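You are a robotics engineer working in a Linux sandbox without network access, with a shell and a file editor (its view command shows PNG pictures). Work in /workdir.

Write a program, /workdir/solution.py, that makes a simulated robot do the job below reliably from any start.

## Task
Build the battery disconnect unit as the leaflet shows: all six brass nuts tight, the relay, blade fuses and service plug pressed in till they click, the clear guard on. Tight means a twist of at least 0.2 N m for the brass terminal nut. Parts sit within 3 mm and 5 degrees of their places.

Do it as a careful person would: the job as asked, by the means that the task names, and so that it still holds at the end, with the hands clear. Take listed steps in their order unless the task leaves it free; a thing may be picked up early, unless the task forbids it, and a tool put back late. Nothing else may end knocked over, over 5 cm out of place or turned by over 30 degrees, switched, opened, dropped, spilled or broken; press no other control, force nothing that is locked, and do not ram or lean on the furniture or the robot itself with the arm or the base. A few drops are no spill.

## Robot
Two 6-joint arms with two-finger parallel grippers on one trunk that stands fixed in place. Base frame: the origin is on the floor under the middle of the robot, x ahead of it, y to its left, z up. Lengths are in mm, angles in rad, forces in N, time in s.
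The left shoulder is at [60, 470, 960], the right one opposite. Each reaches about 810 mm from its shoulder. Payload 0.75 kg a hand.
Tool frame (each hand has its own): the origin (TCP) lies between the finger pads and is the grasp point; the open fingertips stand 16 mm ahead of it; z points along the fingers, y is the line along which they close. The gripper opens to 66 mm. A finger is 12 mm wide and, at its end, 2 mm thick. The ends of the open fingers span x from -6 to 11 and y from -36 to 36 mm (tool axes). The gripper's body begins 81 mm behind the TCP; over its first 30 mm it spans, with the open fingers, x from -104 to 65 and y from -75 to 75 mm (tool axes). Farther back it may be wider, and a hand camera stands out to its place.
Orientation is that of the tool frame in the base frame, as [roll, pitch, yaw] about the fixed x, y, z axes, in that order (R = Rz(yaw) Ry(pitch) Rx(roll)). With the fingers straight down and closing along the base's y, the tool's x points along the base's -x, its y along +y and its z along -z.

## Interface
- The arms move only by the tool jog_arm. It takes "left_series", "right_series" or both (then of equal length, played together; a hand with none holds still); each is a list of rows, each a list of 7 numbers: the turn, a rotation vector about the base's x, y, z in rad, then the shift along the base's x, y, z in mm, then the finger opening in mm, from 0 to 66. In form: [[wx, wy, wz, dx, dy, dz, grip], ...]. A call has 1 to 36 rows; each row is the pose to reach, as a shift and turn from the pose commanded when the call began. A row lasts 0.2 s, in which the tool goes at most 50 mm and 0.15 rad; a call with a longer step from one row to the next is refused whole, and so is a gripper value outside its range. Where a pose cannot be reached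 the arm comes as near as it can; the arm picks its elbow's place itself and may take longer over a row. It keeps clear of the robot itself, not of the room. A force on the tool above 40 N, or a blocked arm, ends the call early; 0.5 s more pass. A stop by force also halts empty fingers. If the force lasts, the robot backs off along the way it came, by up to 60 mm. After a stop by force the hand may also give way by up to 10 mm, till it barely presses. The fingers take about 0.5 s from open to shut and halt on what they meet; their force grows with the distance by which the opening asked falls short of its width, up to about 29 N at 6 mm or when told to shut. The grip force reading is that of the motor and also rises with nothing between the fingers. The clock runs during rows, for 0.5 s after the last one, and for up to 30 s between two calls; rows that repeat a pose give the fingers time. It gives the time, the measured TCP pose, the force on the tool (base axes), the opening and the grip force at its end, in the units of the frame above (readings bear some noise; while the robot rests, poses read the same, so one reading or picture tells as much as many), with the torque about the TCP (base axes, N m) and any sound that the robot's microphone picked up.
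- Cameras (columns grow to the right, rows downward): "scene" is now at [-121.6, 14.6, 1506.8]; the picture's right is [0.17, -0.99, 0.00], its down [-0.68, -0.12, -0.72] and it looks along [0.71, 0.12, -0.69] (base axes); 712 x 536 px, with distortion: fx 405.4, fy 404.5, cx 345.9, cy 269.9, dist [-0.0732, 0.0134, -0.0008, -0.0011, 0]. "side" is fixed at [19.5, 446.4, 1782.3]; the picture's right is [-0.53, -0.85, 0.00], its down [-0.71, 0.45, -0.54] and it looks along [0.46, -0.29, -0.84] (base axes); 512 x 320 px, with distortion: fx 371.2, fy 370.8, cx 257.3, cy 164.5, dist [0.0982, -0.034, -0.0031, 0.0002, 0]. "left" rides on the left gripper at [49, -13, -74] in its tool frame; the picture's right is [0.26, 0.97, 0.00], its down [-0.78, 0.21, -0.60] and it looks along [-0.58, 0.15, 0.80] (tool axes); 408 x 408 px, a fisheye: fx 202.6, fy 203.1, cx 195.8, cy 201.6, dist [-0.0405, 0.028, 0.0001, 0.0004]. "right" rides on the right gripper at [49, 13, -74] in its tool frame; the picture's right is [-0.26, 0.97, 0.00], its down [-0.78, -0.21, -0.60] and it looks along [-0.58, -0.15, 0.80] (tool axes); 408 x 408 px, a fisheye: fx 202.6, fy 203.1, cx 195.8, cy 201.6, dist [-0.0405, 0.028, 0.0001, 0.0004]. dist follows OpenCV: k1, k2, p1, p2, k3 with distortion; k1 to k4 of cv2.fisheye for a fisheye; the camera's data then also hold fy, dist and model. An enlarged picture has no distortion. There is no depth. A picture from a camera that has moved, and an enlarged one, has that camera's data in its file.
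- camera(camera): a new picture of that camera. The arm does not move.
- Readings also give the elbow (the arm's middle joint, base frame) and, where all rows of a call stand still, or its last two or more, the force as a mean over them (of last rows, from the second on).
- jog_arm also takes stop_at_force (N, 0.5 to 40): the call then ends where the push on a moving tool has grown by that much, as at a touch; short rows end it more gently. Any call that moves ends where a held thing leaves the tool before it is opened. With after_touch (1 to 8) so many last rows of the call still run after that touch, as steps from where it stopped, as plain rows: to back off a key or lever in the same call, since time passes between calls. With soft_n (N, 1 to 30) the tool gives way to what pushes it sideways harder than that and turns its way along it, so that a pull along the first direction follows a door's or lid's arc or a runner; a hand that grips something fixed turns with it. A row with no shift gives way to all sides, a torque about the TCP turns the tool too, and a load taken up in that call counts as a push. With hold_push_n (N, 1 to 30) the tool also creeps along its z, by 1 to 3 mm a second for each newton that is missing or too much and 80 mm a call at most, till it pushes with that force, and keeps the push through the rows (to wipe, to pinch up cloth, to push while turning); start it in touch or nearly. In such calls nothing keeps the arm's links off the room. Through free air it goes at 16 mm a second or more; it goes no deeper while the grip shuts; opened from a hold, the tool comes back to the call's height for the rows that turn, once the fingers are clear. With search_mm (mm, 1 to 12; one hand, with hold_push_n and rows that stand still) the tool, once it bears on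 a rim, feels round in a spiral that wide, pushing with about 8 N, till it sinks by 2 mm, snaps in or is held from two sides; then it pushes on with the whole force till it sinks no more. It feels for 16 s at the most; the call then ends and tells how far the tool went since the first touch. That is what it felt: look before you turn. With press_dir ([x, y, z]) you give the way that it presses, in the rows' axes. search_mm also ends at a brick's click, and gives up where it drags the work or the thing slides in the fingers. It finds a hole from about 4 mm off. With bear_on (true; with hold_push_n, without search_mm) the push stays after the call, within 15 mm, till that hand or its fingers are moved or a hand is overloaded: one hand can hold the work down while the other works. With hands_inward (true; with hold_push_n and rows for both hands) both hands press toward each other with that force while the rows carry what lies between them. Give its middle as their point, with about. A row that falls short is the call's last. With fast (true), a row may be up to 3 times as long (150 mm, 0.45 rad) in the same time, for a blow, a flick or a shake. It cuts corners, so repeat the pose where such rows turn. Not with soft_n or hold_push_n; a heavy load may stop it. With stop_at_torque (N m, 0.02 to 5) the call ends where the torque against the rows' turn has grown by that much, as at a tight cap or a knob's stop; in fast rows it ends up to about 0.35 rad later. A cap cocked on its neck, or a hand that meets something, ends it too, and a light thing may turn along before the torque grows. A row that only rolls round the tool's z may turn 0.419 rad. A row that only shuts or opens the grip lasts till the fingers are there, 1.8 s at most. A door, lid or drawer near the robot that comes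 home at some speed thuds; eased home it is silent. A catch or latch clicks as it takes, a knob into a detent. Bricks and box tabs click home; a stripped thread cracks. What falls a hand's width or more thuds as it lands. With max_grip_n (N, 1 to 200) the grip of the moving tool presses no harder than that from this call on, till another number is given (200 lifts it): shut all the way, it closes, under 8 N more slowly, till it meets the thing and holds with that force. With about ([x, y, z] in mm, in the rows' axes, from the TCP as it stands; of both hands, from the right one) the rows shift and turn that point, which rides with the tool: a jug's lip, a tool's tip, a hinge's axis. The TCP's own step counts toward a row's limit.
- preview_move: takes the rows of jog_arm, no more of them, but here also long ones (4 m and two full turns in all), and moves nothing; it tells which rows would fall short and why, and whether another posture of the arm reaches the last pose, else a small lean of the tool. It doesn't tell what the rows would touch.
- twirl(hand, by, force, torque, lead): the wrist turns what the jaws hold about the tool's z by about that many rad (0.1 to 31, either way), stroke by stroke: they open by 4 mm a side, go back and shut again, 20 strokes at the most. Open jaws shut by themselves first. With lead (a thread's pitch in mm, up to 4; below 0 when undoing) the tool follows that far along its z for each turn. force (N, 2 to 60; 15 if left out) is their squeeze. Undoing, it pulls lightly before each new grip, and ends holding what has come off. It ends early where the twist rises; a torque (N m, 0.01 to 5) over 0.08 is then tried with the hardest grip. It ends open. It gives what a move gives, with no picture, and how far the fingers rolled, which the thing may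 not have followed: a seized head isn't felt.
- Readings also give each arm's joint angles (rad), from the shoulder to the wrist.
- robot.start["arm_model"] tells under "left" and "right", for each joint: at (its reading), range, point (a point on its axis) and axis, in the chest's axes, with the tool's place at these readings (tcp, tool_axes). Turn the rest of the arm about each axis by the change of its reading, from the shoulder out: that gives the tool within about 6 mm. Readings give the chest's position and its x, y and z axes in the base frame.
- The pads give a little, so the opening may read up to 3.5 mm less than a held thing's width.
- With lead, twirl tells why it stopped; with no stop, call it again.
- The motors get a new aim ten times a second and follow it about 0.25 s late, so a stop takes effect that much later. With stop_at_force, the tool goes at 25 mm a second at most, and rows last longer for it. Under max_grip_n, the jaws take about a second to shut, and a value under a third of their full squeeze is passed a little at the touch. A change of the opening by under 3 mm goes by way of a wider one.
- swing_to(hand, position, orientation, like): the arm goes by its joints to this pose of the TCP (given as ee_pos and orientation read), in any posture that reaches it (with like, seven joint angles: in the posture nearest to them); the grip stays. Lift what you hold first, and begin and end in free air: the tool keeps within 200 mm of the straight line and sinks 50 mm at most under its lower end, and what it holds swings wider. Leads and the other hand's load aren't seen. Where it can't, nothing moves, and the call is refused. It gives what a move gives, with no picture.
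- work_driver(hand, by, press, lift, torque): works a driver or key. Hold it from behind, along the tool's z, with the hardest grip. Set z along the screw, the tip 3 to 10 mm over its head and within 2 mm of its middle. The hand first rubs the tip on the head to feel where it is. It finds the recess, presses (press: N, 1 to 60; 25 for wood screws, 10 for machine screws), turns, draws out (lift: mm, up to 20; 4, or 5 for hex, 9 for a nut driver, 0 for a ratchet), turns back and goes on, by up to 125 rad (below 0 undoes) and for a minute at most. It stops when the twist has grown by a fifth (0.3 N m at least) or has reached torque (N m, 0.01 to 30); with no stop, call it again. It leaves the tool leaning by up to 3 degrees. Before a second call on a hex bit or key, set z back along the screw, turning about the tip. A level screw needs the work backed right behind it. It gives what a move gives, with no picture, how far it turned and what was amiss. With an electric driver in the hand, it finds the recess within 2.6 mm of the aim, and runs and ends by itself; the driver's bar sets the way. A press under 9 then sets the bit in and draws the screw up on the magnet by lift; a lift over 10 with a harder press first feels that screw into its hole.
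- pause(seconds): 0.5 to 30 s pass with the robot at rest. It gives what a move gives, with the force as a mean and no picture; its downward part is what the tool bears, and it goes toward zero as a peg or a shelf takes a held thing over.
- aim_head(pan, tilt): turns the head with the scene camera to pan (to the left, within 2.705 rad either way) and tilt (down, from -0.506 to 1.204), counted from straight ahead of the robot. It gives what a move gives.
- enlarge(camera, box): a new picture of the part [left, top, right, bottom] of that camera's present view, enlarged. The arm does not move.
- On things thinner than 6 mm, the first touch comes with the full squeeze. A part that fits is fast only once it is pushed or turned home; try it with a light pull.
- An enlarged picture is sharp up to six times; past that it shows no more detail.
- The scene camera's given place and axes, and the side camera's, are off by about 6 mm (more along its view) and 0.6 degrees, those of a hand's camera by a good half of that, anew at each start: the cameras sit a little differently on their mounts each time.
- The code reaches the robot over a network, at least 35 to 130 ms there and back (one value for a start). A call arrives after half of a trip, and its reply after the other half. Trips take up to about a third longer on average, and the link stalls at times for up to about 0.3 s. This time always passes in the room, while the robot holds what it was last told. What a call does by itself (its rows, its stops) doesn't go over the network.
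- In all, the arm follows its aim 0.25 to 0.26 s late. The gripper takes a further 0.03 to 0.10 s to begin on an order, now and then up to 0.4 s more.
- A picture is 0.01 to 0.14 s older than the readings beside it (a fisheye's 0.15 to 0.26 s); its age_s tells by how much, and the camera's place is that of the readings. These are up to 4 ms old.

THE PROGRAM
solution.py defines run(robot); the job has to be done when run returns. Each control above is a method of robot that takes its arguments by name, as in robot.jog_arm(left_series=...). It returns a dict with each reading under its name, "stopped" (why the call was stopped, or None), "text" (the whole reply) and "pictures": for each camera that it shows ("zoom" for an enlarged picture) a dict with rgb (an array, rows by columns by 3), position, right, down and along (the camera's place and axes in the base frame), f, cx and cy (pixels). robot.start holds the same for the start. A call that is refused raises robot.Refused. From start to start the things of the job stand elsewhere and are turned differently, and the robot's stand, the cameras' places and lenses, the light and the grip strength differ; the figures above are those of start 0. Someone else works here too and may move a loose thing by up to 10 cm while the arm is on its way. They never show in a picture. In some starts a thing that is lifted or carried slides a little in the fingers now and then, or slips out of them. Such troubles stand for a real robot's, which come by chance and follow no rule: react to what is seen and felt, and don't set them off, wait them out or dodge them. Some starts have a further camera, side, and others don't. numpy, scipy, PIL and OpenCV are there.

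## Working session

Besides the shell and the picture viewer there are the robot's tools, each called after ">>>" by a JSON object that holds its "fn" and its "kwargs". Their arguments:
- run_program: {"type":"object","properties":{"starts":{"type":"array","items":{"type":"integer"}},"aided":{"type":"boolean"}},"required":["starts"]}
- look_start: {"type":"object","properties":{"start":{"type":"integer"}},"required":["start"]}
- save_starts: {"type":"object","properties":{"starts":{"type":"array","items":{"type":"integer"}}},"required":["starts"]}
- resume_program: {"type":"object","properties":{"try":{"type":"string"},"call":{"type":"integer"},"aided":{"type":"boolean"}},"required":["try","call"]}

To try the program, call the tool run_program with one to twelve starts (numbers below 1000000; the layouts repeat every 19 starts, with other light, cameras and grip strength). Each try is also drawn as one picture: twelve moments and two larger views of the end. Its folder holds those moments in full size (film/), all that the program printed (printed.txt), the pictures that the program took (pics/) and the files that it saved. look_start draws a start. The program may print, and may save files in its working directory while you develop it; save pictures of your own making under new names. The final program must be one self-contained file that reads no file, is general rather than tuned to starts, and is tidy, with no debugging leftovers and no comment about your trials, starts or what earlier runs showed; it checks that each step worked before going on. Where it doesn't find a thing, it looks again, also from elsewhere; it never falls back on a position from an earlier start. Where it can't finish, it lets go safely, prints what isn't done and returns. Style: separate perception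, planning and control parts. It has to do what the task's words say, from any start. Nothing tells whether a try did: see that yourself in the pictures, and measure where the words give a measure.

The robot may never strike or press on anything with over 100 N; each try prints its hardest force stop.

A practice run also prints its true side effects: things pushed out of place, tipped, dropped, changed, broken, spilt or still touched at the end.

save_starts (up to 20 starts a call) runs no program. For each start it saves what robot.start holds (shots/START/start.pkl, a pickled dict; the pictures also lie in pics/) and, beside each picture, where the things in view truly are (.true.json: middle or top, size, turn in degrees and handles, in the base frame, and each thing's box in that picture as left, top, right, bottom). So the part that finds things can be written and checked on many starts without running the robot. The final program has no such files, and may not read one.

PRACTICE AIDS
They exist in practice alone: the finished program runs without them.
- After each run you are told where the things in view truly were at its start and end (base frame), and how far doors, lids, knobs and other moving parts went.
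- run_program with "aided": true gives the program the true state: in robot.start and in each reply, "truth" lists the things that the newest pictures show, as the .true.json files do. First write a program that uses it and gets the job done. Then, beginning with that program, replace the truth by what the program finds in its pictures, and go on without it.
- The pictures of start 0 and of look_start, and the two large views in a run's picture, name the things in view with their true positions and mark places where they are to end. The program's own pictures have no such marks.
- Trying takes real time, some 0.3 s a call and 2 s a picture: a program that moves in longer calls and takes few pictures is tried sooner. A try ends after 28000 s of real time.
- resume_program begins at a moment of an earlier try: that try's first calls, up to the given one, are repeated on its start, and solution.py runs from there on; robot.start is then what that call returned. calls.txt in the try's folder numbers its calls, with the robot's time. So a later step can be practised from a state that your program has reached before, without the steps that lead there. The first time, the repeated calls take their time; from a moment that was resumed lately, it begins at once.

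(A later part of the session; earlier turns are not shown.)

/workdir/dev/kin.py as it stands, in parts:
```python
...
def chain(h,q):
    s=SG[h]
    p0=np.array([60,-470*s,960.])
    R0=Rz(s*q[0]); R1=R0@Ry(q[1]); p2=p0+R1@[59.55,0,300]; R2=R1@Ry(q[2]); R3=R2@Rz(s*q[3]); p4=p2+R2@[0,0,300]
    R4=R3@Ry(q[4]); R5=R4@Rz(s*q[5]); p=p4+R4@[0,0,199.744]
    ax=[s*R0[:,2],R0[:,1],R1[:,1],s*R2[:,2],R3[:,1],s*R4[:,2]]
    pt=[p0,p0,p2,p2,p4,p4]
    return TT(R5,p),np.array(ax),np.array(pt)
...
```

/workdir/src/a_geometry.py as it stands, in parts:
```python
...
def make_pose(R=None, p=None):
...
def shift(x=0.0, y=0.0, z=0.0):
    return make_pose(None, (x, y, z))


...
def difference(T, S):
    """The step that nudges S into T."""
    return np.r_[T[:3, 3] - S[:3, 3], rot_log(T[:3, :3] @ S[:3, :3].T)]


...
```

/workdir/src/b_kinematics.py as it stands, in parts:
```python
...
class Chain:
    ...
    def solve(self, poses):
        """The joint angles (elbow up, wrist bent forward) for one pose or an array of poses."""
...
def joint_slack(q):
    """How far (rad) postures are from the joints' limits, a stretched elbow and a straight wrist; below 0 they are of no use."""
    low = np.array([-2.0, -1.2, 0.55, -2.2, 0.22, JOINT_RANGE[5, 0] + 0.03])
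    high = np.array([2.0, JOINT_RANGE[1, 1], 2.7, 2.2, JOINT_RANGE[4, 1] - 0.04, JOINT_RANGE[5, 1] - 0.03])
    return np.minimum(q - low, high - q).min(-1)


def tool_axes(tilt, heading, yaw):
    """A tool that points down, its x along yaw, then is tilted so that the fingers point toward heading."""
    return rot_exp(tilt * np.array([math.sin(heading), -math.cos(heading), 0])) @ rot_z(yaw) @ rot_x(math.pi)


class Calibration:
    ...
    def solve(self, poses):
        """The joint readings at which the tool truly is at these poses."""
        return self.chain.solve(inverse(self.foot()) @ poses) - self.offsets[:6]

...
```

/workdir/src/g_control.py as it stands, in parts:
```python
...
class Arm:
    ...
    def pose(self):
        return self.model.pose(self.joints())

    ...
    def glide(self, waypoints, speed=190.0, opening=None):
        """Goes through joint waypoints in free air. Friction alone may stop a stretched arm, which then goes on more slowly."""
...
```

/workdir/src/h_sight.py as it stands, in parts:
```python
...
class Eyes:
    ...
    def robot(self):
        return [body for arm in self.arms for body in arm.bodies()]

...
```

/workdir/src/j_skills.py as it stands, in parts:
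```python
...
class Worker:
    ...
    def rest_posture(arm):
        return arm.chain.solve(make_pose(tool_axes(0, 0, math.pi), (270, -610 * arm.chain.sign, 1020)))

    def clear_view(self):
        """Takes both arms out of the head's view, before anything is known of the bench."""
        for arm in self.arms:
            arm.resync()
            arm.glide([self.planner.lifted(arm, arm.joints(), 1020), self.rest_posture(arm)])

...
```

View /workdir/runs/028_start4/film.png

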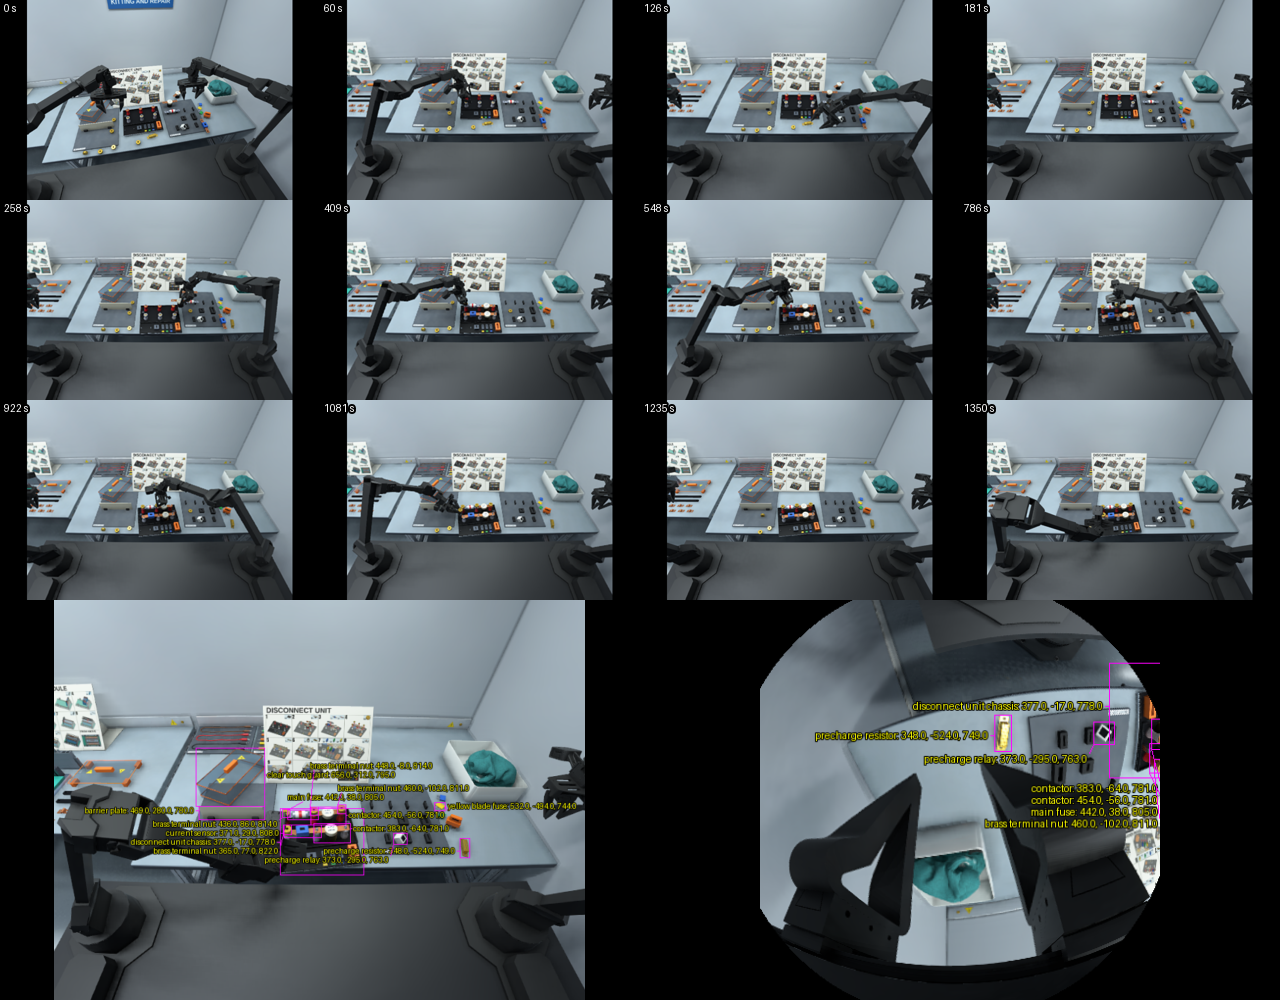

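```bash
cd /workdir; ls -l --time-style=full-iso runs/028_start4/ck_* runs/028_start6/ck_* | awk '{print $7,$9}' | cut -c1-8,19-; ls runs/028_start4/pics | wc -l; du -sh runs; df -h /workdir | tail -1; cat src/d_models.py
```

```text
00:43:08 runs/028_start4/ck_0076_cal.pkl
00:45:07 runs/028_start4/ck_0146_chassis.pkl
00:45:46 runs/028_start4/ck_0170_back_contactor.pkl
00:46:23 runs/028_start4/ck_0195_front_contactor.pkl
00:46:56 runs/028_start4/ck_0222_main_fuse.pkl
00:47:25 runs/028_start4/ck_0245_current_sensor.pkl
00:48:54 runs/028_start4/ck_0291_back_left_nut.pkl
00:53:23 runs/028_start4/ck_0485_back_left_nut_tight.pkl
00:53:51 runs/028_start4/ck_0507_back_middle_nut.pkl
00:59:17 runs/028_start4/ck_0625_back_middle_nut_tight.pkl
00:59:55 runs/028_start4/ck_0653_back_right_nut.pkl
01:01:45 runs/028_start4/ck_0706_back_right_nut_tight.pkl
01:06:48 runs/028_start4/ck_0961_front_left_nut.pkl
00:42:59 runs/028_start6/ck_0072_cal.pkl
00:44:34 runs/028_start6/ck_0118_chassis.pkl
00:45:07 runs/028_start6/ck_0141_back_contactor.pkl
00:45:43 runs/028_start6/ck_0165_front_contactor.pkl
00:46:22 runs/028_start6/ck_0192_main_fuse.pkl
00:46:58 runs/028_start6/ck_0220_current_sensor.pkl
00:47:38 runs/028_start6/ck_0245_back_left_nut.pkl
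00:50:08 runs/028_start6/ck_0328_back_left_nut_tight.pkl
816
1.5G	runs
/dev/vda        252G  3.1G   79G   4% /
from a_geometry import *  # build: drop

# ----------------------------------------------------------------------------
# The things of the job, as the leaflet shows them
# ----------------------------------------------------------------------------
# The chassis' frame: x to the right, y to the back, z up from the bench.

FLOOR = 16.0                        # the top of the chassis' plate
POST_X, POST_Y = (-95.0, 0.0, 95.0), (0.0, 72.0)
POST_TOP, STUD_TOP = (62.2, 59.2, 59.2), (75.2, 75.2, 72.2)
BAR = 3.0                           # the thickness of a terminal bar
SOCKET_Y = -75.0
FUSE_X = {"yellow": 14.0, "green": 40.0, "blue": 66.0}
MAT = 8.0                           # the thickness of a kit's mat


def chassis_pieces():
    pieces = [box(span(0, 256.5), span(0, 209.5), (-3.8, 11), "steel"), box(span(0, 267.6), span(0, 217.6), (11, FLOOR), "black", 1.5)]
    pieces += [box(span(0, 267.6), y, (13, 25.8), "black", 1.5) for y in ((-37, -32), (103.8, 108.8))]
    pieces += [box(span(x, 5), (-37, 108.8), (13, 25.8), "black", 1.5) for x in (-131.3, 131.3)]
    for y, colour in zip(POST_Y, ("white", "red")):
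        for x, top, stud in zip(POST_X, POST_TOP, STUD_TOP):
            pieces += [drum(x, y, (FLOOR, 25.9), 24.3, colour), drum(x, y, (25.9, 31.3), 24.3, colour, 19.5),
                       drum(x, y, (31.3, top - 13.7), 19.5, colour), drum(x, y, (top - 13.7, top - 7.2), 19.5, colour, 24.3),
                       drum(x, y, (top - 7.2, top), 24.3, colour), disc(x, y, top, 17.7, "brass"),
                       drum(x, y, (top, stud), 6.8, "steel", sides=16)]
    pieces += [box(span(x, 15.4), span(36, 13.4), (FLOOR, 41.6), "slate") for x in (-112.1, 112.1)]
    pieces += [box(span(-26, 29.5), span(SOCKET_Y, 29.5), (FLOOR, 31.5), "slate"), patch(span(-26, 7.2), span(SOCKET_Y, 19.1), 31.5, "hole")]
    for colour, x in FUSE_X.items():
        pieces += [box(span(x, 13.7), span(SOCKET_Y, 32.5), (FLOOR, 31.5), "slate"), patch(span(x, 4.1), span(SOCKET_Y, 23.2), 31.5, "hole"),
                   patch(span(x, 14), span(-99, 10), FLOOR, colour)]
    pieces += [box(span(108, 27.9), span(SOCKET_Y, 51.9), (FLOOR, 35.5), "orange"), patch(span(108, 11), span(SOCKET_Y, 37), 35.5, "hole")]
    return pieces + [drum(x, SOCKET_Y, (FLOOR, 26.4), 2.6, "steel", sides=8) for x in (-122.1, -62.1)]


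def left_tray_pieces():
    holders = [box(span(x, 23.4), span(y, 9.6), (MAT, 23.2), "black") for x in (-80, 80) for y in (-26.3, -12.7)]
    return [box(span(0, 278.5), span(0, 329.5), (-3, MAT), "mat", 2.0)] + holders


def right_tray_pieces():
    pieces = [box(span(0, 279), span(0, 330.3), (-3, MAT), "mat", 2.6)]
    for x in (-104, -32, 32, 104):
        pieces += [box(span(x, 7.6), span(40.7, 29.4), (MAT, 22.3), "black")]
        pieces += [box(span(x, 7.6), span(y, 4.6), (22.3, 25.3), "black") for y in (28.3, 53.1)]
    pieces += [box(span(0, 33.8), span(-34.7, 33.8), (MAT, 21.6), "black"), box(span(80, 29.7), span(-34.7, 55.7), (MAT, 26.7), "black")]
    return pieces + [box(span(x, 17.8), span(-109.7, 35.7), (MAT, 21.6), "black") for x in (-70, 0, 70)]


def drilled_bar(length, width, z, material, pitch=95.0, bore=9.5):
    holes = [disc(x, 0, level, bore, "hole", facing) for x in span(0, pitch) for level, facing in zip(z, (-1, 1))]
    return [box(span(0, length), span(0, width), z, material)] + holes


def contactor_pieces():
    return [drum(0, 0, (0, 36.2), 41.3, "black"), drum(0, 0, (36.2, 50), 41.5, "cream")] + drilled_bar(118.7, 19.5, (44, 47), "copper")


def sensor_pieces():
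    pieces = [box(span(0, 39.4), span(0, 29.8), span(0, 22), "blue", 2.0), patch(span(0, 16.1), span(0, 10.4), 11, "black")]
    return pieces + drilled_bar(118.7, 19.7, span(-3.8, BAR), "copper")


def main_fuse_pieces():
    rings = (((-5.4, 5.4), 25.8, "red"), ((-25.8, -17.3), 26.1, "steel"), ((-17.3, -5.4), 25.6, "white"),
             ((5.4, 17.3), 25.6, "white"), ((17.3, 25.8), 26.1, "steel"))
    return [drum(0, 0, *r).moved(rot_y(math.pi / 2)) for r in rings] + drilled_bar(118.6, 19.7, span(0, BAR), "steel")


def nut_pieces():
    return [drum(0, 0, (5, 16), 27.7, "brass", sides=12), drum(0, 0, (0, 5), 17, "steel"), disc(0, 0, 16, 8.6, "hole"), disc(0, 0, 0, 8.6, "hole", -1)]


def resistor_pieces():
    return [box(span(0, 47.8), span(0, 13.7), (2, 17.4), "brass")] + drilled_bar(72, 17.9, (0, 2), "brass", 60.0, 5.8)


def blades(thickness, inner, outer, length, material):
    return [box(span(0, thickness), y, (0, length), material) for y in ((-outer, -inner), (inner, outer))]


def relay_pieces():
    pieces = [box(span(0, 27.7), span(0, 27.7), (10.8, 37), "white", 2.2), patch(span(0, 18), span(0, 18), 37, "black")]
    return pieces + blades(6, 1.5, 8.7, 10.8, "steel")


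def blade_fuse_pieces(colour):
    pieces = [box(span(0, 7.2), span(0, 28.7), (11.8, 30.2), colour), box(span(0, 8.2), span(0, 28.8), (30.2, 33.8), colour)]
    return pieces + blades(2.6, 2.9, 10.8, 11.8, "steel")


def plug_pieces():
    pieces = [box(span(0, 23.7), span(0, 47.6), (15.8, 35.8), "orange", 3.2), box(span(0, 13.8), span(0, 39.5), (32.8, 55.8), "orange", 3.2)]
    slots = [Piece([(x, y, z) for y, z in ((-11.7, 43), (11.7, 43), (11.7, 49), (-11.7, 49))], "black", face=(np.sign(x), 0, 0)) for x in span(0, 13.8)]
    return pieces + slots + blades(9.8, 4.3, 17.9, 15.8, "copper")


def barrier_pieces():
    return [box(span(0, 223.7), span(0, 3), (0, 64), "cream")]


def guard_top_pieces():
    signs = [Piece([(s * 58.1, s * 14.9, 73.9), (s * 92, s * 14.9, 73.9), (s * 75, -s * 14.9, 73.9)], "yellow", face=UP) for s in (-1, 1)]
    return signs + [box(span(0, 69.6), span(0, 16), (73.6, 94), "orange", 3.0)]


def guard_pieces():
    pieces = guard_top_pieces() + [box(span(0, 254), span(0, 134), (71, 73.8), "clear", edges=False)]
    for z, material, thickness in (((11.5, 16.6), "orange", 0.2), ((67.6, 72.6), "orange", 0.2), ((0, 71), "clear", 3.0)):
        for s in (-1, 1):
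            pieces += [box(span(0, 254.9), sorted((s * 67.5, s * (67.5 - thickness))), z, material, edges=material != "clear"),
                       box(sorted((s * 127.45, s * (127.45 - thickness))), span(0, 135), z, material, edges=material != "clear")]
    return pieces


def finger_pieces(side):
    """A finger of the shut hand, in the tool frame. The inner faces meet at the tips and part toward the palm."""
    sections = ((16, -2.5, 8.5, 0, 1.5), (-40, -23, 23, 6.3, 27), (-53, -27, 31, 7.8, 28), (-60, -25, 31, 8, 28), (-74, -18, 23, 8, 28))
    return [Piece([(x, side * y, z) for z, x0, x1, y0, y1 in pair for x in (x0, x1) for y in (y0, y1)], "finger", edges=False)
            for pair in zip(sections, sections[1:])]


def palm_pieces(side):
    """The rest of the hand: the rail, the wrist, the big camera on its bracket and the small camera."""
    rail = [(s * x, t * y, z) for x, y in ((34, 36), (20, 76)) for s in (-1, 1) for t in (-1, 1) for z in (-98, -76)]
    boxes = (((-34, 34), (-32, 32), (-235, -98)), ((-104, -30), (-23, 23), (-130, -81)), ((32, 66), span(13 if side == "right" else -13, 26), (-98, -66)))
    return [Piece(rail, "finger", edges=False)] + [box(*b, material, edges=False) for b, material in zip(boxes, ("finger", "finger", "clear"))]


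FINGER_SHAPES = {side: Shape(finger_pieces(side)) for side in (-1, 1)}
PALM_SHAPES = {side: Shape(palm_pieces(side)) for side in ("left", "right")}
FOREARM_SHAPE = Shape([box((-35, 35), (-45, 45), (-320, 30), "finger", edges=False)])
UPPER_ARM_SHAPE = Shape([box((-35, 35), (-45, 45), (0, 320), "finger", edges=False), box((0, 95), (-45, 45), (265, 335), "finger", edges=False)])


def hand_bodies(side, T, opening):
    return [Body(PALM_SHAPES[side], T)] + [Body(shape, T @ shift(y=s * opening / 2)) for s, shape in FINGER_SHAPES.items()]


HALF_TURN = rot_z(math.pi)
X_AXIS, Y_AXIS = np.eye(3)[:2]


class Kind:
    """A kind of thing.

    marks: the materials by which it is sought, each with the radius in which it shows.
    turns: the rotations that leave it as it is.  level: it only ever stands upright.
    plain: the pieces that show their colours plainly, if not all do.
    """

    def __init__(self, name, pieces, marks=(), count=1, turns=(HALF_TURN,), level=False, plain=None, weight=0.2):
        self.name, self.shape, self.marks, self.count, self.level = name, Shape(pieces), marks, count, level
        self.weight = weight
        self.plain = Shape(plain) if plain else self.shape
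        self.turns = np.array([np.eye(3), *turns])

    def look_alikes(self, T):
        """Other poses in which its main piece has the same outline."""
        low, high = self.shape.low[0], self.shape.high[0]
        flips = [rot_x(math.pi), rot_y(math.pi)] + [rot_z(math.pi / 2)] * int(abs((high - low) @ (1, -1, 0)) < 1)
        known, poses = list(self.turns), []
        for R in flips:
            if not self.level and min(norm(R - turn) for turn in known) > 0.1:
                known += list(R @ self.turns)
                poses.append(T @ turned_about(np.eye(4), R, (low + high) / 2))
        return poses

    def nearest(self, T, S):
        """Of the poses that are the same as T by its symmetry, the one nearest to S."""
        return T @ make_pose(self.turns[np.einsum("ij,sij->s", S[:3, :3], T[:3, :3] @ self.turns).argmax()])

    def off(self, T, S):
        """How far two of its poses are apart (mm and rad), allowing for its symmetry."""
        return norm(apply(T, self.shape.middle) - apply(S, self.shape.middle)), norm(difference(self.nearest(T, S), S)[3:])


CHASSIS = Kind("chassis", chassis_pieces(), (("orange", 12), ("red", 90)), turns=(), level=True)
TRAYS = (Kind("left mat", left_tray_pieces()), Kind("right mat", right_tray_pieces()))
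CONTACTOR = Kind("contactor", contactor_pieces(), (("cream", 10), ("copper", 30), ("black", 25)), count=2, weight=0.85)
SENSOR = Kind("current sensor", sensor_pieces(), (("blue", 10), ("copper", 30)))
MAIN_FUSE = Kind("main fuse", main_fuse_pieces(), (("red", 6), ("white", 12)), turns=(HALF_TURN, rot_x(math.pi), rot_y(math.pi)))
NUT = Kind("nut", nut_pieces(), (("brass", 7),), count=6, turns=[rot_z(k * 30 * DEG) for k in range(1, 12)])
BARRIER = Kind("barrier plate", barrier_pieces(), (("cream", 22),), level=True)
RELAY = Kind("relay", relay_pieces(), (("white", 10), ("black", 14)))
RESISTOR = Kind("resistor", resistor_pieces(), (("brass", 10),))
BLADE_FUSES = [Kind(colour + " blade fuse", blade_fuse_pieces(colour), ((colour, 7),)) for colour in FUSE_X]
GUARD = Kind("guard", guard_pieces(), (("orange", 12), ("yellow", 70)), level=True, plain=guard_top_pieces())
PLUG = Kind("service plug", plug_pieces(), (("orange", 12),))
PARTS = [CONTACTOR, SENSOR, MAIN_FUSE, NUT, BARRIER, RELAY, RESISTOR, *BLADE_FUSES, GUARD, PLUG]


class Thing(Body):
    def __init__(self, kind, pose):
        super().__init__(kind.shape, pose)
        self.kind = kind
        self.place = None       # its place on the chassis, once it is there
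```

```bash
cd /workdir; cat src/b_kinematics.py; cat src/f_world.py
```

```text
from a_geometry import *  # build: drop

# ----------------------------------------------------------------------------
# Kinematics
# ----------------------------------------------------------------------------

SIDES = ("left", "right")
UPPER_ARM, ELBOW_OFFSET, FOREARM, WRIST_TO_TOOL = 300.0, 59.55, 300.0, 199.75
JOINT_RANGE = np.array([[-3.05, 3.05], [-1.81, 1.2217], [0.035, 3.1], [-3.05, 3.05], [-1.83, 2.199], [-3.054, 3.054]])


class Chain:
    """An arm's six joints: waist, shoulder, elbow, forearm roll, wrist pitch, wrist roll."""

    def __init__(self, side):
        self.sign = 1 if side == "right" else -1
        self.shoulder = np.array([60.0, -470.0 * self.sign, 960.0])

    def links(self, q):
        """The poses of the upper arm (at the shoulder), the forearm (at the wrist) and the tool."""
        upper = rot_z(self.sign * q[0]) @ rot_y(q[1])
        fore = upper @ rot_y(q[2]) @ rot_z(self.sign * q[3])
        tool = fore @ rot_y(q[4]) @ rot_z(self.sign * q[5])
        wrist = self.shoulder + upper @ (ELBOW_OFFSET, 0, UPPER_ARM) + FOREARM * fore[:, 2]
        return make_pose(upper, self.shoulder), make_pose(fore, wrist), make_pose(tool, wrist + WRIST_TO_TOOL * tool[:, 2])

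    def pose(self, q):
        return self.links(q)[2]

    def jacobian(self, q):
        upper, fore, tool = self.links(q)
        elbow, wrist = apply(upper, (ELBOW_OFFSET, 0, UPPER_ARM)), fore[:3, 3]
        axes = np.array([self.sign * UP, upper[:3, 1], upper[:3, 1], self.sign * fore[:3, 2], fore[:3, 1], self.sign * tool[:3, 2]])
        pivots = np.array([self.shoulder, self.shoulder, elbow, wrist, wrist, wrist])
        return np.vstack([np.cross(axes, tool[:3, 3] - pivots).T, axes.T])

    def solve(self, poses):
        """The joint angles (elbow up, wrist bent forward) for one pose or an array of poses."""
        R = poses[..., :3, :3]
        x, y, z = np.moveaxis(poses[..., :3, 3] - WRIST_TO_TOOL * R[..., 2] - self.shoulder, -1, 0)
        waist, out = np.arctan2(y, x), np.hypot(x, y)
        upper, kink = math.hypot(UPPER_ARM, ELBOW_OFFSET), math.atan2(ELBOW_OFFSET, UPPER_ARM)
        reach = np.clip(np.hypot(out, z), 50.0, upper + FOREARM)
        bend = np.arccos(np.clip((reach ** 2 - upper ** 2 - FOREARM ** 2) / (2 * upper * FOREARM), -1, 1))
        shoulder = np.arctan2(out, z) - np.arctan2(FOREARM * np.sin(bend), upper + FOREARM * np.cos(bend)) - kink
        slope = (shoulder + bend + kink)[..., None]
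        outward = np.cos(waist)[..., None] * R[..., 0, :] + np.sin(waist)[..., None] * R[..., 1, :]
        across = np.cos(waist)[..., None] * R[..., 1, :] - np.sin(waist)[..., None] * R[..., 0, :]
        under = np.cos(slope) * outward - np.sin(slope) * R[..., 2, :]
        along = np.sin(slope) * outward + np.cos(slope) * R[..., 2, :]
        return np.stack([self.sign * waist, shoulder, bend + kink, self.sign * np.arctan2(across[..., 2], under[..., 2]),
                         np.arccos(np.clip(along[..., 2], -1, 1)), self.sign * np.arctan2(along[..., 1], -along[..., 0])], -1)


def joint_slack(q):
    """How far (rad) postures are from the joints' limits, a stretched elbow and a straight wrist; below 0 they are of no use."""
    low = np.array([-2.0, -1.2, 0.55, -2.2, 0.22, JOINT_RANGE[5, 0] + 0.03])
    high = np.array([2.0, JOINT_RANGE[1, 1], 2.7, 2.2, JOINT_RANGE[4, 1] - 0.04, JOINT_RANGE[5, 1] - 0.03])
    return np.minimum(q - low, high - q).min(-1)


def tool_axes(tilt, heading, yaw):
    """A tool that points down, its x along yaw, then is tilted so that the fingers point toward heading."""
    return rot_exp(tilt * np.array([math.sin(heading), -math.cos(heading), 0])) @ rot_z(yaw) @ rot_x(math.pi)


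class Calibration:
    """What the readings of one arm leave out: offsets of its joints, of its foot and of its camera on the hand."""

    SPREAD = np.r_[np.array([1.2, 0.6, 0.5, 2.5, 1.5, 3.0]) * DEG, [8.0] * 3, [0.7 * DEG] * 3, [2.0] * 3, [0.3 * DEG] * 3]
    SCATTER = np.r_[[0.3] * 3, [0.07 * DEG] * 3]

    def __init__(self, chain, camera):
        """camera: the camera's stated pose in the tool frame."""
        self.chain, self.camera = chain, camera
        self.offsets = np.zeros(18)
        self.covariance = np.diag(self.SPREAD ** 2)
        self.sightings = []

    def foot(self, offsets=None):
        step = (self.offsets if offsets is None else offsets)[6:12]
        return nudge(shift(*self.chain.shoulder), step) @ shift(*-self.chain.shoulder)

    def links(self, q):
        foot = self.foot()
        return [foot @ link for link in self.chain.links(q + self.offsets[:6])]

    def pose(self, q):
        """Where the tool truly is at the joint readings q."""
        return self.links(q)[2]

    def solve(self, poses):
        """The joint readings at which the tool truly is at these poses."""
        return self.chain.solve(inverse(self.foot()) @ poses) - self.offsets[:6]

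    def mount(self):
        """The camera's true pose in the tool frame."""
        return nudge(self.camera, self.offsets[12:])

    def _eye(self, q, offsets):
        return self.foot(offsets) @ self.chain.pose(q + offsets[:6]) @ nudge(self.camera, offsets[12:])

    def _slopes(self, q):
        eye = self._eye(q, self.offsets)
        steps = np.diag(self.SPREAD * 1e-3)
        return eye, np.array([difference(self._eye(q, self.offsets + step), eye) for step in steps]).T / np.diag(steps)

    def doubt(self, q):
        """The covariance of the camera's pose at the joint readings q."""
        J = self._slopes(q)[1]
        return J @ self.covariance @ J.T + np.diag(self.SCATTER ** 2)

    def learn(self, q, eye, covariance):
        """Takes in that the camera was seen to be at the pose eye. Sightings that disagree with the rest count little."""
        self.sightings.append((q, eye, np.linalg.inv(covariance + np.diag(self.SCATTER ** 2))))
        for doubting in (False, False, True, True, True):
            H = np.diag(1 / self.SPREAD ** 2)
            b = -H @ self.offsets
            for angles, seen, weight in self.sightings:
                expected, J = self._slopes(angles)
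                miss = difference(seen, expected)
                weight = weight / (1 + doubting * (miss @ weight @ miss) / 15)
                H, b = H + J.T @ weight @ J, b + J.T @ weight @ miss
            self.covariance = np.linalg.inv(H)
            self.offsets = self.offsets + self.covariance @ b

    def misses(self):
        return np.array([difference(seen, self._eye(q, self.offsets)) for q, seen, _ in self.sightings])
from e_search import *  # build: drop

# ----------------------------------------------------------------------------
# Perception: what stands where on the bench
# ----------------------------------------------------------------------------
# The bench's frame lies midway between the two mats: x to the right, y to the back.

USUAL_BENCH_Z = 740.0
TRAY_X = (-305.0, 305.0)
BENCH_X, BENCH_Y = (-610.0, 600.0), (-214.0, 350.0)
LEAFLET = Shape([box((-212, 212), (y, y + 9), (1.73 * (y - 168), 1.73 * (y - 159)), "white", edges=False) for y in range(168, 330, 8)])
TUB = Shape([box((595, 900), (60, 400), (0, 130), "white", edges=False)])


def stitched(tiles, wide):
    """One picture out of enlarged parts of the picture wide, each brought to its brightness."""
    f = float(np.median([t["f"] for t in tiles]))
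    corners = np.array([(np.array([(0, 0), t["rgb"].shape[1::-1]]) - (t["cx"], t["cy"])) * f / t["f"] for t in tiles])
    low, size = corners[:, 0].min(0), (corners[:, 1].max(0) - corners[:, 0].min(0)).astype(int)
    rgb, whole = np.zeros((size[1], size[0], 3), np.uint8), Picture(wide)
    for tile in tiles:
        part = Picture(tile)
        grid = np.stack(np.meshgrid(*(np.linspace(10, n - 10, 30) for n in part.size)), -1)
        there = whole.project(part.pose[:3, 3] + 1000 * part.rays(grid)).reshape(grid.shape)
        gain = np.median((whole.sample(there) + 1) / (part.sample(grid, 4) + 1), (0, 1))
        scale = f / tile["f"]
        warp = np.c_[np.eye(2) * scale, -low - 0.5 - part.centre * scale]
        cv2.warpAffine(np.clip(part.rgb * gain, 1, 255).astype(np.uint8), warp, tuple(size), dst=rgb,
                       flags=cv2.INTER_CUBIC, borderMode=cv2.BORDER_TRANSPARENT)
    return dict(tiles[0], rgb=rgb, f=f, fy=f * tiles[0].get("fy", tiles[0]["f"]) / tiles[0]["f"], cx=-low[0], cy=-low[1])


class World:
    """The bench and the things on it."""

    def __init__(self):
        self.bench_z = USUAL_BENCH_Z
        self.head = self.bench = self.chassis = None
        self.trays, self.furniture, self.things = [], [], []

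    def bodies(self, without=()):
        return [b for b in [self.chassis, *self.trays, *self.things] if b is not None and b not in without]

    def move_chassis(self, pose):
        for thing in self.things:
            if thing.place:
                thing.pose = pose @ inverse(self.chassis.pose) @ thing.pose
        self.chassis.pose = pose

    def of_kind(self, kind):
        return [thing for thing in self.things if thing.kind is kind]

    def ground(self, points):
        """The height of the bench, a mat or the chassis' plate under each point."""
        z = np.full(points.shape[:-1], self.bench_z)
        for body, height in [(tray, MAT) for tray in self.trays] + [(self.chassis, FLOOR)] * (self.chassis is not None):
            local = apply(inverse(body.pose), points)[..., :2]
            z[(np.abs(local) < body.shape.bounds[1, :2]).all(-1)] = self.bench_z + height
        return z

    def on_bench(self, points, margin=0.0):
        x, y = np.moveaxis(apply(inverse(self.bench), points)[..., :2], -1, 0)
        return (x > BENCH_X[0] + margin) & (x < BENCH_X[1] - margin) & (y > BENCH_Y[0] + margin) & (y < BENCH_Y[1] - margin)

    def lowered(self, shape, T, ray):
        """The pose slid along ray till the shape rests on the ground."""
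        points = apply(T, shape.points)
        return shift(*ray * (points[:, 2] - self.ground(points)).min() / max(-ray[2], 0.2)) @ T

    def lay_out(self, picture):
        """Finds the chassis and the mats in the head's picture, and corrects the camera's pose so that they lie level."""
        self.head, colouring = picture.frame, Colouring(picture, self.bench_z)
        x, y, _ = np.moveaxis(colouring.level(self.bench_z, 4), -1, 0)
        logs = colouring.logs[::4, ::4][(x > 380) & (x < 650) & (np.abs(y) < 560) & colouring.valid[::4, ::4]]
        light = logs.mean(1)
        colouring.balance(np.median(logs[(light > np.percentile(light, 78)) & (light < np.percentile(light, 92))], 0))
        self.bench = self._find_mats(colouring)
        self.trays = [Thing(kind, self.bench @ shift(x)) for kind, x in zip(TRAYS, TRAY_X)]
        found = self.candidates(colouring, CHASSIS)
        if not found:
            return None
        self.chassis = found[0][1].expect((3, 3, 25), (1.0 * DEG, 1.0 * DEG, 2 * DEG))
        Fit([(picture, self.chassis)], [self.chassis], [self.chassis], 1500).run((4, 2, 1), search=True)
        seen = self.chassis.pose
        level = make_pose(rot_z(yaw_of(seen)), seen[:3, 3])
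        picture.frame.pose = level @ inverse(seen) @ picture.frame.pose
        self.chassis.pose, self.bench_z = level, level[2, 3]
        self.bench = self._find_mats(colouring)
        for tray, x in zip(self.trays, TRAY_X):
            tray.pose = self.bench @ shift(x)
            Fit([(picture, tray)], [tray.expect((5, 5, 0.5), (1e-3, 1e-3, 1.5 * DEG))], self.bodies(), 800).run((6, 3, 2), search=True)
        bodies = [body.expect((2, 2, 0.02), (1e-5, 1e-5, DEG), make_pose(rot_z(yaw_of(body.pose)), [*body.pose[:2, 3], self.bench_z]))
                  for body in self.bodies()]
        Fit([(picture, body) for body in bodies], [picture.frame.expect(2, 0.2 * DEG)] + bodies, bodies, 2000).run((2, 1))
        left, right = (tray.pose[:3, 3] for tray in self.trays)
        self.bench = make_pose(rot_z(math.atan2(*(right - left)[1::-1])), (left + right) / 2)
        self.furniture = [Body(shape, self.bench) for shape in (LEAFLET, TUB)]
        return self.chassis

    def _find_mats(self, colouring):
        """The bench's frame: where two dark rectangles lie in light surroundings."""
        cell, best = 4.0, (-np.inf, None)
        u, v = np.meshgrid(np.arange(-470, 471, cell), np.arange(-190, 191, cell))
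        beyond = np.maximum(np.abs(np.abs(u) - TRAY_X[1]) - 140, np.abs(v) - 165)
        kernel = (((beyond < 0) & (beyond > -20)) * 1.0 - ((beyond > 0) & (beyond < 20))).astype(np.float32)
        dark = np.clip(-colouring.light / 0.4, 0, 1) * 2 - 1
        dark = (dark * colouring.valid * (colouring.saturation < 0.12)).astype(np.float32)
        x, y = np.meshgrid(np.arange(-720, 721, cell), np.arange(-400, 401, cell))
        for yaw in np.arange(-110, -69, 2) * DEG:
            T = make_pose(rot_z(yaw), (530, 0, self.bench_z))
            cells = colouring.picture.project(apply(T, np.stack([x, y, np.full_like(x, MAT)], -1))) / colouring.stride
            match = cv2.matchTemplate(cv2.remap(dark, cells.astype(np.float32), None, cv2.INTER_LINEAR), kernel, cv2.TM_CCORR)
            row, column = np.unravel_index(match.argmax(), match.shape)
            if match.max() > best[0]:
                best = match.max(), T @ shift(x[row, column] - u[0, 0], y[row, column] - v[0, 0])
        return best[1]

    def coloured(self, picture, others):
        """The picture's colouring, balanced where the bench or a mat should show, with what others account for set aside."""
        colouring = Colouring(picture, self.bench_z)
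        some = np.s_[::5, ::5]
        ground, logs = colouring.level(self.bench_z, 5).reshape(-1, 3), colouring.logs[some].reshape(-1, 3)
        eye = picture.pose[:3, 3]
        _, material, index = cast_rays(self.bodies() + self.furniture + others, eye, unit(ground - eye))
        mat = material == MATERIAL["mat"]
        plain = (mat | (index < 0) & self.on_bench(ground, 10)) & colouring.valid[some].ravel()
        logs = (logs + 0.5 * mat[:, None])[plain] if plain.sum() > 20 else logs
        colouring.balance(np.median(logs, 0) + np.percentile(logs.mean(1), 60) - np.median(logs.mean(1)))
        for body in others:
            colouring.claim(body)
        return colouring

    def candidates(self, colouring, kind, others=(), near=None):
        """Likely things of a kind in the picture, as (merit, thing), the best first. near: (point, distance) to which the search keeps."""
        lifted = colouring.level(self.bench_z + MAT + kind.plain.middle[2], 4)
        x, y = np.moveaxis(apply(inverse(self.bench), lifted)[..., :2], -1, 0)
        allowed = self.on_bench(lifted, -15) & ((np.abs(x) > 214) | (y < 165))
        if near:
            allowed &= np.linalg.norm((lifted - near[0])[..., :2], axis=-1) < near[1]
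        allowed = cv2.resize(allowed.astype(np.uint8), colouring.valid.shape[::-1], interpolation=cv2.INTER_NEAREST) > 0
        found = []
        for seed in colouring.seeds(kind, allowed, 4 if near else 2 * kind.count + 8):
            search = self.search_at(colouring, kind, seed)
            guesses = [T for T, mean in search.run(2 if kind.level else 4) if mean > 0.2 or kind is CHASSIS]
            if guesses:
                found.append(self.best_of(kind, guesses, [colouring.picture], list(others), search))
        return sorted(found, key=lambda f: -f[0])

    def search_at(self, colouring, kind, pixel):
        floor_z = self.bench_z if kind is CHASSIS else float(self.ground(colouring.picture.on_level(pixel, self.bench_z + 15))[0])
        return Search(colouring, kind, pixel, floor_z)

    def best_of(self, kind, guesses, pictures, others, search=None):
        """Fits each guess, the best one's look-alikes, and the nearest poses of rest. Gives the merit of the best, and it as a thing."""
        judge = functools.partial(self._judge, kind, pictures, others, search)
        tried = [judge(T) for T in guesses]
        _, merit, best = max(tried, key=lambda t: t[0])
        if merit > 0.08 and not kind.level:
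            tried += [judge(T) for T in kind.look_alikes(best.pose)]
            for _, _, thing in sorted(tried, key=lambda t: -t[0])[:2]:
                R = thing.pose[:3, :3]
                axis = R[:, np.abs(R[2]).argmax()]
                if abs(axis[2]) > math.cos(28 * DEG):
                    tried.append(judge(turned_about(thing.pose, rotation_between(axis * np.sign(axis[2]), UP), thing.middle()), True))
        return max(tried, key=lambda t: t[0])[1:]

    def _judge(self, kind, pictures, others, search, start, resting=False):
        """Fits a guess to the pictures' edges. Gives its rank among other guesses, its merit, and the thing."""
        thing, fit, by_hand = Thing(kind, start), None, norm(pictures[-1].pose[:3, 3] - start[:3, 3]) < 450
        tilt, yaw = (2 * DEG, 3 * DEG) if kind.level else (1.5 * DEG if resting else 10 * DEG, 10 * DEG)
        for searching, steps in ((True, (1.8, 0.9) if kind.level or by_hand else (0.9,)), (False, (0.6, 0.25) if by_hand else (0.9, 0.3))):
            ray = unit(thing.middle() - self.head.pose[:3, 3])
            if kind is not CHASSIS and not by_hand:
                thing.pose = self.lowered(kind.shape, thing.pose, ray)
            thing.expect(4, (tilt, tilt, yaw), make_pose(start[:3, :3], thing.pose[:3, 3]) if resting else None)
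            thing.weight[:3, :3] -= np.outer(ray, ray) * (1 / 4 ** 2 - 1 / 10 ** 2) * (kind is CHASSIS or by_hand)
            fit = Fit([(picture, thing) for picture in pictures], [thing], others + [thing], 250).run(steps, searching, thing.middle())
        if kind is not CHASSIS and not by_hand:
            thing.pose = self.lowered(kind.shape, thing.pose, ray)
        quality = np.mean([share for share, count in (fit.quality(picture=picture) for picture in pictures) if count > 10] or [0])
        mean, area = search.mean_evidence(thing.pose) if search else (0.6, 1)
        merit = quality * max(mean, 0) * self._plausible(thing)
        odds = (1.1 if resting else 1) * (0.55 if thing.pose[2, 2] < -0.6 and kind is not MAIN_FUSE else 1)
        thing.debug = quality, mean, fit  # build: drop
        return quality * merit * area ** 0.5 * odds, merit, thing

    def _plausible(self, thing):
        """Near 1 round the kit; less toward the back of the bench, and for a thing that would stick in the leaflet."""
        x, y, _ = apply(inverse(self.bench), thing.corners()).T
        sunk = max(0, (y - LEAFLET.bounds[0, 1] - 8)[np.abs(x) < 205].max(initial=0)) * (thing.kind is not GUARD)
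        return math.exp(-0.5 * (max(0, y.mean() - 230) / 70) ** 2 - 0.5 * (sunk / 8) ** 2)

    def shows(self, picture, thing, others):
        """Whether the picture shows a thing where it is believed to be."""
        seen = Thing(thing.kind, thing.pose).expect(1.5, 2 * DEG)
        quality = Fit([(picture, seen)], [seen], others + [seen], 250).run((1.2, 0.6, 0.3), at=seen.middle()).quality()[0]
        print("   shows", thing.kind.name, "%.2f" % quality) if quality < 0.45 else None  # build: drop
        return quality > 0.25

    def find(self, picture, kinds, others=(), near=None):
        """Seeks the things of these kinds that are missing, and adds those that it finds."""
        known = self.bodies() + list(others)
        colouring = self.coloured(picture, known)
        for least in (0.3, 0.2, 0.12):
            missing = [kind for kind in kinds if len(self.of_kind(kind)) < kind.count]
            found = [c for kind in missing for c in self.candidates(colouring, kind, known, near) if c[0] > least]
            for merit, thing in sorted(found, key=lambda c: -c[0] * c[1].shape.radius ** 0.5):
                covered = colouring.covered(Body(thing.kind.plain, thing.pose))
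                if len(self.of_kind(thing.kind)) < thing.kind.count and colouring.claimed[covered].mean() < 0.4:
                    self.things.append(thing)
                    known.append(thing)
                    colouring.claim(thing)
                    thing.round = least  # build: drop
```

```bash
cd /workdir
cat > solution.py <<'E'
import sys; sys.path.insert(0,'/workdir/dev')
from rig import *
def run(robot):
    w=Job(robot); w.clear_view()
    arm=w.arms[0]
    origin=arm.chain.pose(arm.command)
    print(robot.start['text'][:3000])
    for p,R in (((294,246,760),tool_axes(0,0,0)),((294,246,760),tool_axes(0,0,math.pi)),((301,335,765),tool_axes(39*DEG,0,0)),((365,77,835),tool_axes(39*DEG,0,0)),((200,77,835),tool_axes(0,0,0))):
        T=make_pose(R,p)
        rows=[np.roll(difference(shift(z=z)@T,origin),3).tolist()+[40] for z in (200,100,50,20,0)]
        r=robot.preview_move(left_series=rows)
        print(p,R.round(2).tolist(),{k:v for k,v in r.items() if k!='pictures'})
E
```

```text
(no output)
```

>>> {"fn": "run_program", "kwargs": {"starts": [4], "aided": true}}

```text
start 4: the program ran to its end; ended at 9 s after 9 calls; force stops 0; side effects: none; picture: runs/029_start4/film.png
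truly, at the start (base frame, mm): disconnect unit chassis middle [492.0, -28.0, 778.0], turned -90.0 degrees; contactor middle [603.0, -262.0, 773.0], turned -90.0 degrees; contactor middle [705.0, -361.0, 765.0], turned -53.0 degrees; main fuse middle [528.0, -262.0, 764.0], turned -90.0 degrees; current sensor middle [361.0, -455.0, 759.0], turned -179.0 degrees; barrier plate middle [469.0, 280.0, 780.0], turned -90.0 degrees; precharge resistor middle [351.0, -80.0, 749.0], turned 98.0 degrees; clear touch guard middle [656.0, 312.0, 795.0], turned 156.0 degrees; brass terminal nut middle [310.0, 168.0, 749.0], turned 11.0 degrees; brass terminal nut middle [426.0, 182.0, 756.0], turned 160.0 degrees; brass terminal nut middle [294.0, 246.0, 748.0], turned 121.0 degrees; brass terminal nut middle [319.0, 16.0, 748.0], turned 157.0 degrees; brass terminal nut middle [301.0, 335.0, 752.0], turned 92.0 degrees; brass terminal nut middle [523.0, 172.0, 756.0], turned -82.0 degrees; precharge relay middle [373.0, -295.0, 763.0], turned 52.0 degrees; yellow blade fuse middle [532.0, -494.0, 744.0], turned 129.0 degrees
truly, at the end (base frame, mm): disconnect unit chassis middle [492.0, -28.0, 778.0], turned -90.0 degrees; contactor middle [603.0, -262.0, 773.0], turned -90.0 degrees; contactor middle [705.0, -361.0, 765.0], turned -53.0 degrees; main fuse middle [528.0, -262.0, 764.0], turned -90.0 degrees; current sensor middle [361.0, -455.0, 759.0], turned -179.0 degrees; barrier plate middle [469.0, 280.0, 780.0], turned -90.0 degrees; precharge resistor middle [351.0, -80.0, 749.0], turned 98.0 degrees; clear touch guard middle [656.0, 312.0, 795.0], turned 156.0 degrees; brass terminal nut middle [310.0, 168.0, 749.0], turned 11.0 degrees; brass terminal nut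 middle [426.0, 182.0, 756.0], turned 160.0 degrees; brass terminal nut middle [294.0, 246.0, 748.0], turned 121.0 degrees; brass terminal nut middle [319.0, 16.0, 748.0], turned 157.0 degrees; brass terminal nut middle [301.0, 335.0, 752.0], turned 92.0 degrees; brass terminal nut middle [523.0, 172.0, 756.0], turned -82.0 degrees; precharge relay middle [373.0, -295.0, 763.0], turned 52.0 degrees; yellow blade fuse middle [532.0, -494.0, 744.0], turned 129.0 degrees
 3, 4, 5 (row 1: joint 6 at its end (1 is at the shoulder); short by 174.0 mm and 1.012 rad; another posture of the arm reaches the last pose)', 'truth': [{'name': 'disconnect unit chassis', 'centre': [492.0, -28.0, 778.0], 'size': [270.0, 220.0, 75.0], 'yaw': -90.0, 'tilt': 0, 'foot_top_z': [740.0, 815.0]}, {'name': 'contactor', 'centre': [603.0, -262.0, 773.0], 'size': [119.0, 42.0, 50.0], 'yaw': -90.0, 'tilt': 0, 'foot_top_z': [748.0, 798.0]}, {'name': 'contactor', 'centre': [705.0, -361.0, 765.0], 'size': [119.0, 42.0, 50.0], 'yaw': -53.0, 'tilt': 0, 'foot_top_z': [740.0, 790.0]}, {'name': 'main fuse', 'centre': [528.0, -262.0, 764.0], 'size': [119.0, 27.0, 26.0], 'yaw': -90.0, 'tilt': 0, 'foot_top_z': [752.0, 777.0]}, {'name': 'current sensor', 'centre': [361.0, -455.0, 759.0], 'size': [119.0, 30.0, 22.0], 'yaw': -179.0, 'tilt': 0, 'foot_top_z': [748.0, 770.0]}, {'name': 'barrier plate', 'centre': [469.0, 280.0, 780.0], 'size': [224.0, 3.0, 64.0], 'yaw': -90.0, 'tilt': 2, 'foot_top_z': [748.0, 812.0]}, {'name': 'precharge resistor', 'centre': [351.0, -80.0, 749.0], 'size': [72.0, 18.0, 18.0], 'yaw': 98.0, 'tilt': 0, 'foot_top_z': [740.0, 758.0]}, {'name': 'clear touch guard', 'centre': [656.0, 312.0, 795.0], 'size': [254.0, 134.0, 94.0], 'yaw': 156.0, 'tilt': 3, 'foot_top_z': [740.0, 850.0]}, {'name':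 'brass terminal nut', 'centre': [310.0, 168.0, 749.0], 'size': [27.0, 27.0, 16.0], 'yaw': 11.0, 'tilt': 9, 'foot_top_z': [739.0, 760.0]}, {'name': 'brass terminal nut', 'centre': [426.0, 182.0, 756.0], 'size': [27.0, 27.0, 16.0], 'yaw': 160.0, 'tilt': 0, 'foot_top_z': [748.0, 764.0]}, {'name': 'brass terminal nut', 'centre': [294.0, 246.0, 748.0], 'size': [27.0, 27.0, 16.0], 'yaw': 121.0, 'tilt': 0, 'foot_top_z': [740.0, 756.0]}, {'name': 'brass terminal nut', 'centre': [319.0, 16.0, 748.0], 'size': [27.0, 27.0, 16.0], 'yaw': 157.0, 'tilt': 0, 'foot_top_z': [740.0, 756.0]}, {'name': 'brass terminal nut', 'centre': [301.0, 335.0, 752.0], 'size': [27.0, 27.0, 16.0], 'yaw': 92.0, 'tilt': 90, 'foot_top_z': [735.0, 770.0]}, {'name': 'brass terminal nut', 'centre': [523.0, 172.0, 756.0], 'size': [27.0, 27.0, 16.0], 'yaw': -82.0, 'tilt': 0, 'foot_top_z': [748.0, 764.0]}, {'name': 'precharge relay', 'centre': [373.0, -295.0, 763.0], 'size': [28.0, 28.0, 37.0], 'yaw': 52.0, 'tilt': 43, 'foot_top_z': [740.0, 786.0]}, {'name': 'yellow blade fuse', 'centre': [532.0, -494.0, 744.0], 'size': [9.0, 29.0, 34.0], 'yaw': 129.0, 'tilt': 88, 'foot_top_z': [739.0, 749.0]}]}
```

```bash
cd /workdir; sed -e "s/'truth'.*//" runs/029_start4/printed.txt | cut -c1-900 | tail -8; grep -n "^def difference" -A8 src/a_geometry.py
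```

```text
chest position: [0.0, 0.1, 960.0]
chest axes: [[1.0, 0.0, 0.0], [0.0, 1.0, 0.0], [0.0, 0.0, 1.0]]
head pan, tilt: [-0.18, 0.763]
(294, 246, 760) [[1.0, 0.0, 0.0], [0.0, -1.0, -0.0], [0.0, 0.0, -1.0]] {'stopped': None, 'text': 'left hand would fall short: row 1, 2, 3, 4, 5 (row 1: joint 6 at its end (1 is at the shoulder); short by 77.0 mm and 0.646 rad; another posture of the arm reaches the last pose)', 'left hand would fall short': 'row 1, 2, 3, 4, 5 (row 1: joint 6 at its end (1 is at the shoulder); short by 77.0 mm and 0.646 rad; another posture of the arm reaches the last pose)', 
(294, 246, 760) [[-1.0, 0.0, 0.0], [0.0, 1.0, 0.0], [0.0, 0.0, -1.0]] {'stopped': None, 'text': 'every row is in reach', 'every row is in reach': '', 
(301, 335, 765) [[0.78, -0.0, 0.63], [0.0, -1.0, -0.0], [0.63, 0.0, -0.78]] {'stopped': None, 'text': "left hand would fall short: row 3, 4, 5 (row 3: the arm would meet the robot's body; short by 12.0 mm and 0.0 rad; no clear posture reaches the last pose from here; it does with the tool turned by [0.0, 0.524, 0.0] rad about the base axes)", 'left hand would fall short': "row 3, 4, 5 (row 3: the arm would meet the robot's body; short by 12.0 mm and 0.0 rad; no clear posture reaches the last pose from here; it does with the tool turned by [0.0, 0.524, 0.0] rad about the base axes)", 
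(365, 77, 835) [[0.78, -0.0, 0.63], [0.0, -1.0, -0.0], [0.63, 0.0, -0.78]] {'stopped': None, 'text': 'every row is in reach', 'every row is in reach': '', 
(200, 77, 835) [[1.0, 0.0, 0.0], [0.0, -1.0, -0.0], [0.0, 0.0, -1.0]] {'stopped': None, 'text': 'left hand would fall short: row 1, 2, 3, 4, 5 (row 1: joint 6 at its end (1 is at the shoulder); short by 174.0 mm and 1.012 rad; another posture of the arm reaches the last pose)', 'left hand would fall short': 'row 1, 2, 3, 4, 5 (row 1: joint 6 at its end (1 is at the shoulder); short by 174.0 mm and 1.012 rad; another posture of the arm reaches the last pose)', 
80:def difference(T, S):
81-    """The step that nudges S into T."""
82-    return np.r_[T[:3, 3] - S[:3, 3], rot_log(T[:3, :3] @ S[:3, :3].T)]
83-
84-
85-def blend(S, T, share):
86-    return nudge(S, difference(T, S) * share)
87-
88-
```

```bash
cd /workdir; cat > solution.py <<'E'
import sys; sys.path.insert(0,'/workdir/dev')
from rig import *
import re
def run(robot):
    w=Job(robot); w.clear_view()
    rng=np.random.default_rng(1); out=[]
    for arm in w.arms:
        q0=arm.chain.solve(make_pose(tool_axes(0,0,math.pi),(480,-330*arm.chain.sign,960)))
        arm.glide([q0])
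        origin=arm.chain.pose(arm.command); n=0
        while n<220:
            y=-arm.chain.sign*rng.uniform(-120,640); z=rng.choice([750,760,780,800,830,870,920]); 
            head=math.atan2(y-arm.chain.shoulder[1],300)+rng.uniform(-1.6,1.6)
            R=tool_axes(rng.uniform(0,56)*DEG,head,rng.uniform(-math.pi,math.pi))
            xs=np.linspace(440,192,32)
            Ts=np.array([make_pose(R,(x,y,z)) for x in xs]); q=arm.chain.solve(Ts)
            ok=(joint_slack(q)>0); ok[1:]&=np.abs(np.diff(q[:,5]))<1
            if not ok[0] or ok.sum()<12: continue
            m=np.argmin(np.r_[ok,False])
            lead=[arm.chain.pose(a) for a in np.linspace(arm.command,q[0],6)[1:-1]]
            rows=[np.roll(difference(T,origin),3).tolist()+[40] for T in lead+list(Ts[:m])]
            try: t=robot.preview_move(**{arm.side+'_series':rows})['text']
            except robot.Refused as e: print(e); continue
            n+=1; out.append((arm.side,Ts[:m],t))
        arm.glide([w.rest_posture(arm)])
    pickle.dump(out,open('probe.pkl','wb'))
    import collections
    print(collections.Counter(re.sub(r'.*\(row \d+: ([^;]*);.*',r'\1',t) for _,_,t in out))
E
```

```text
(no output)
```

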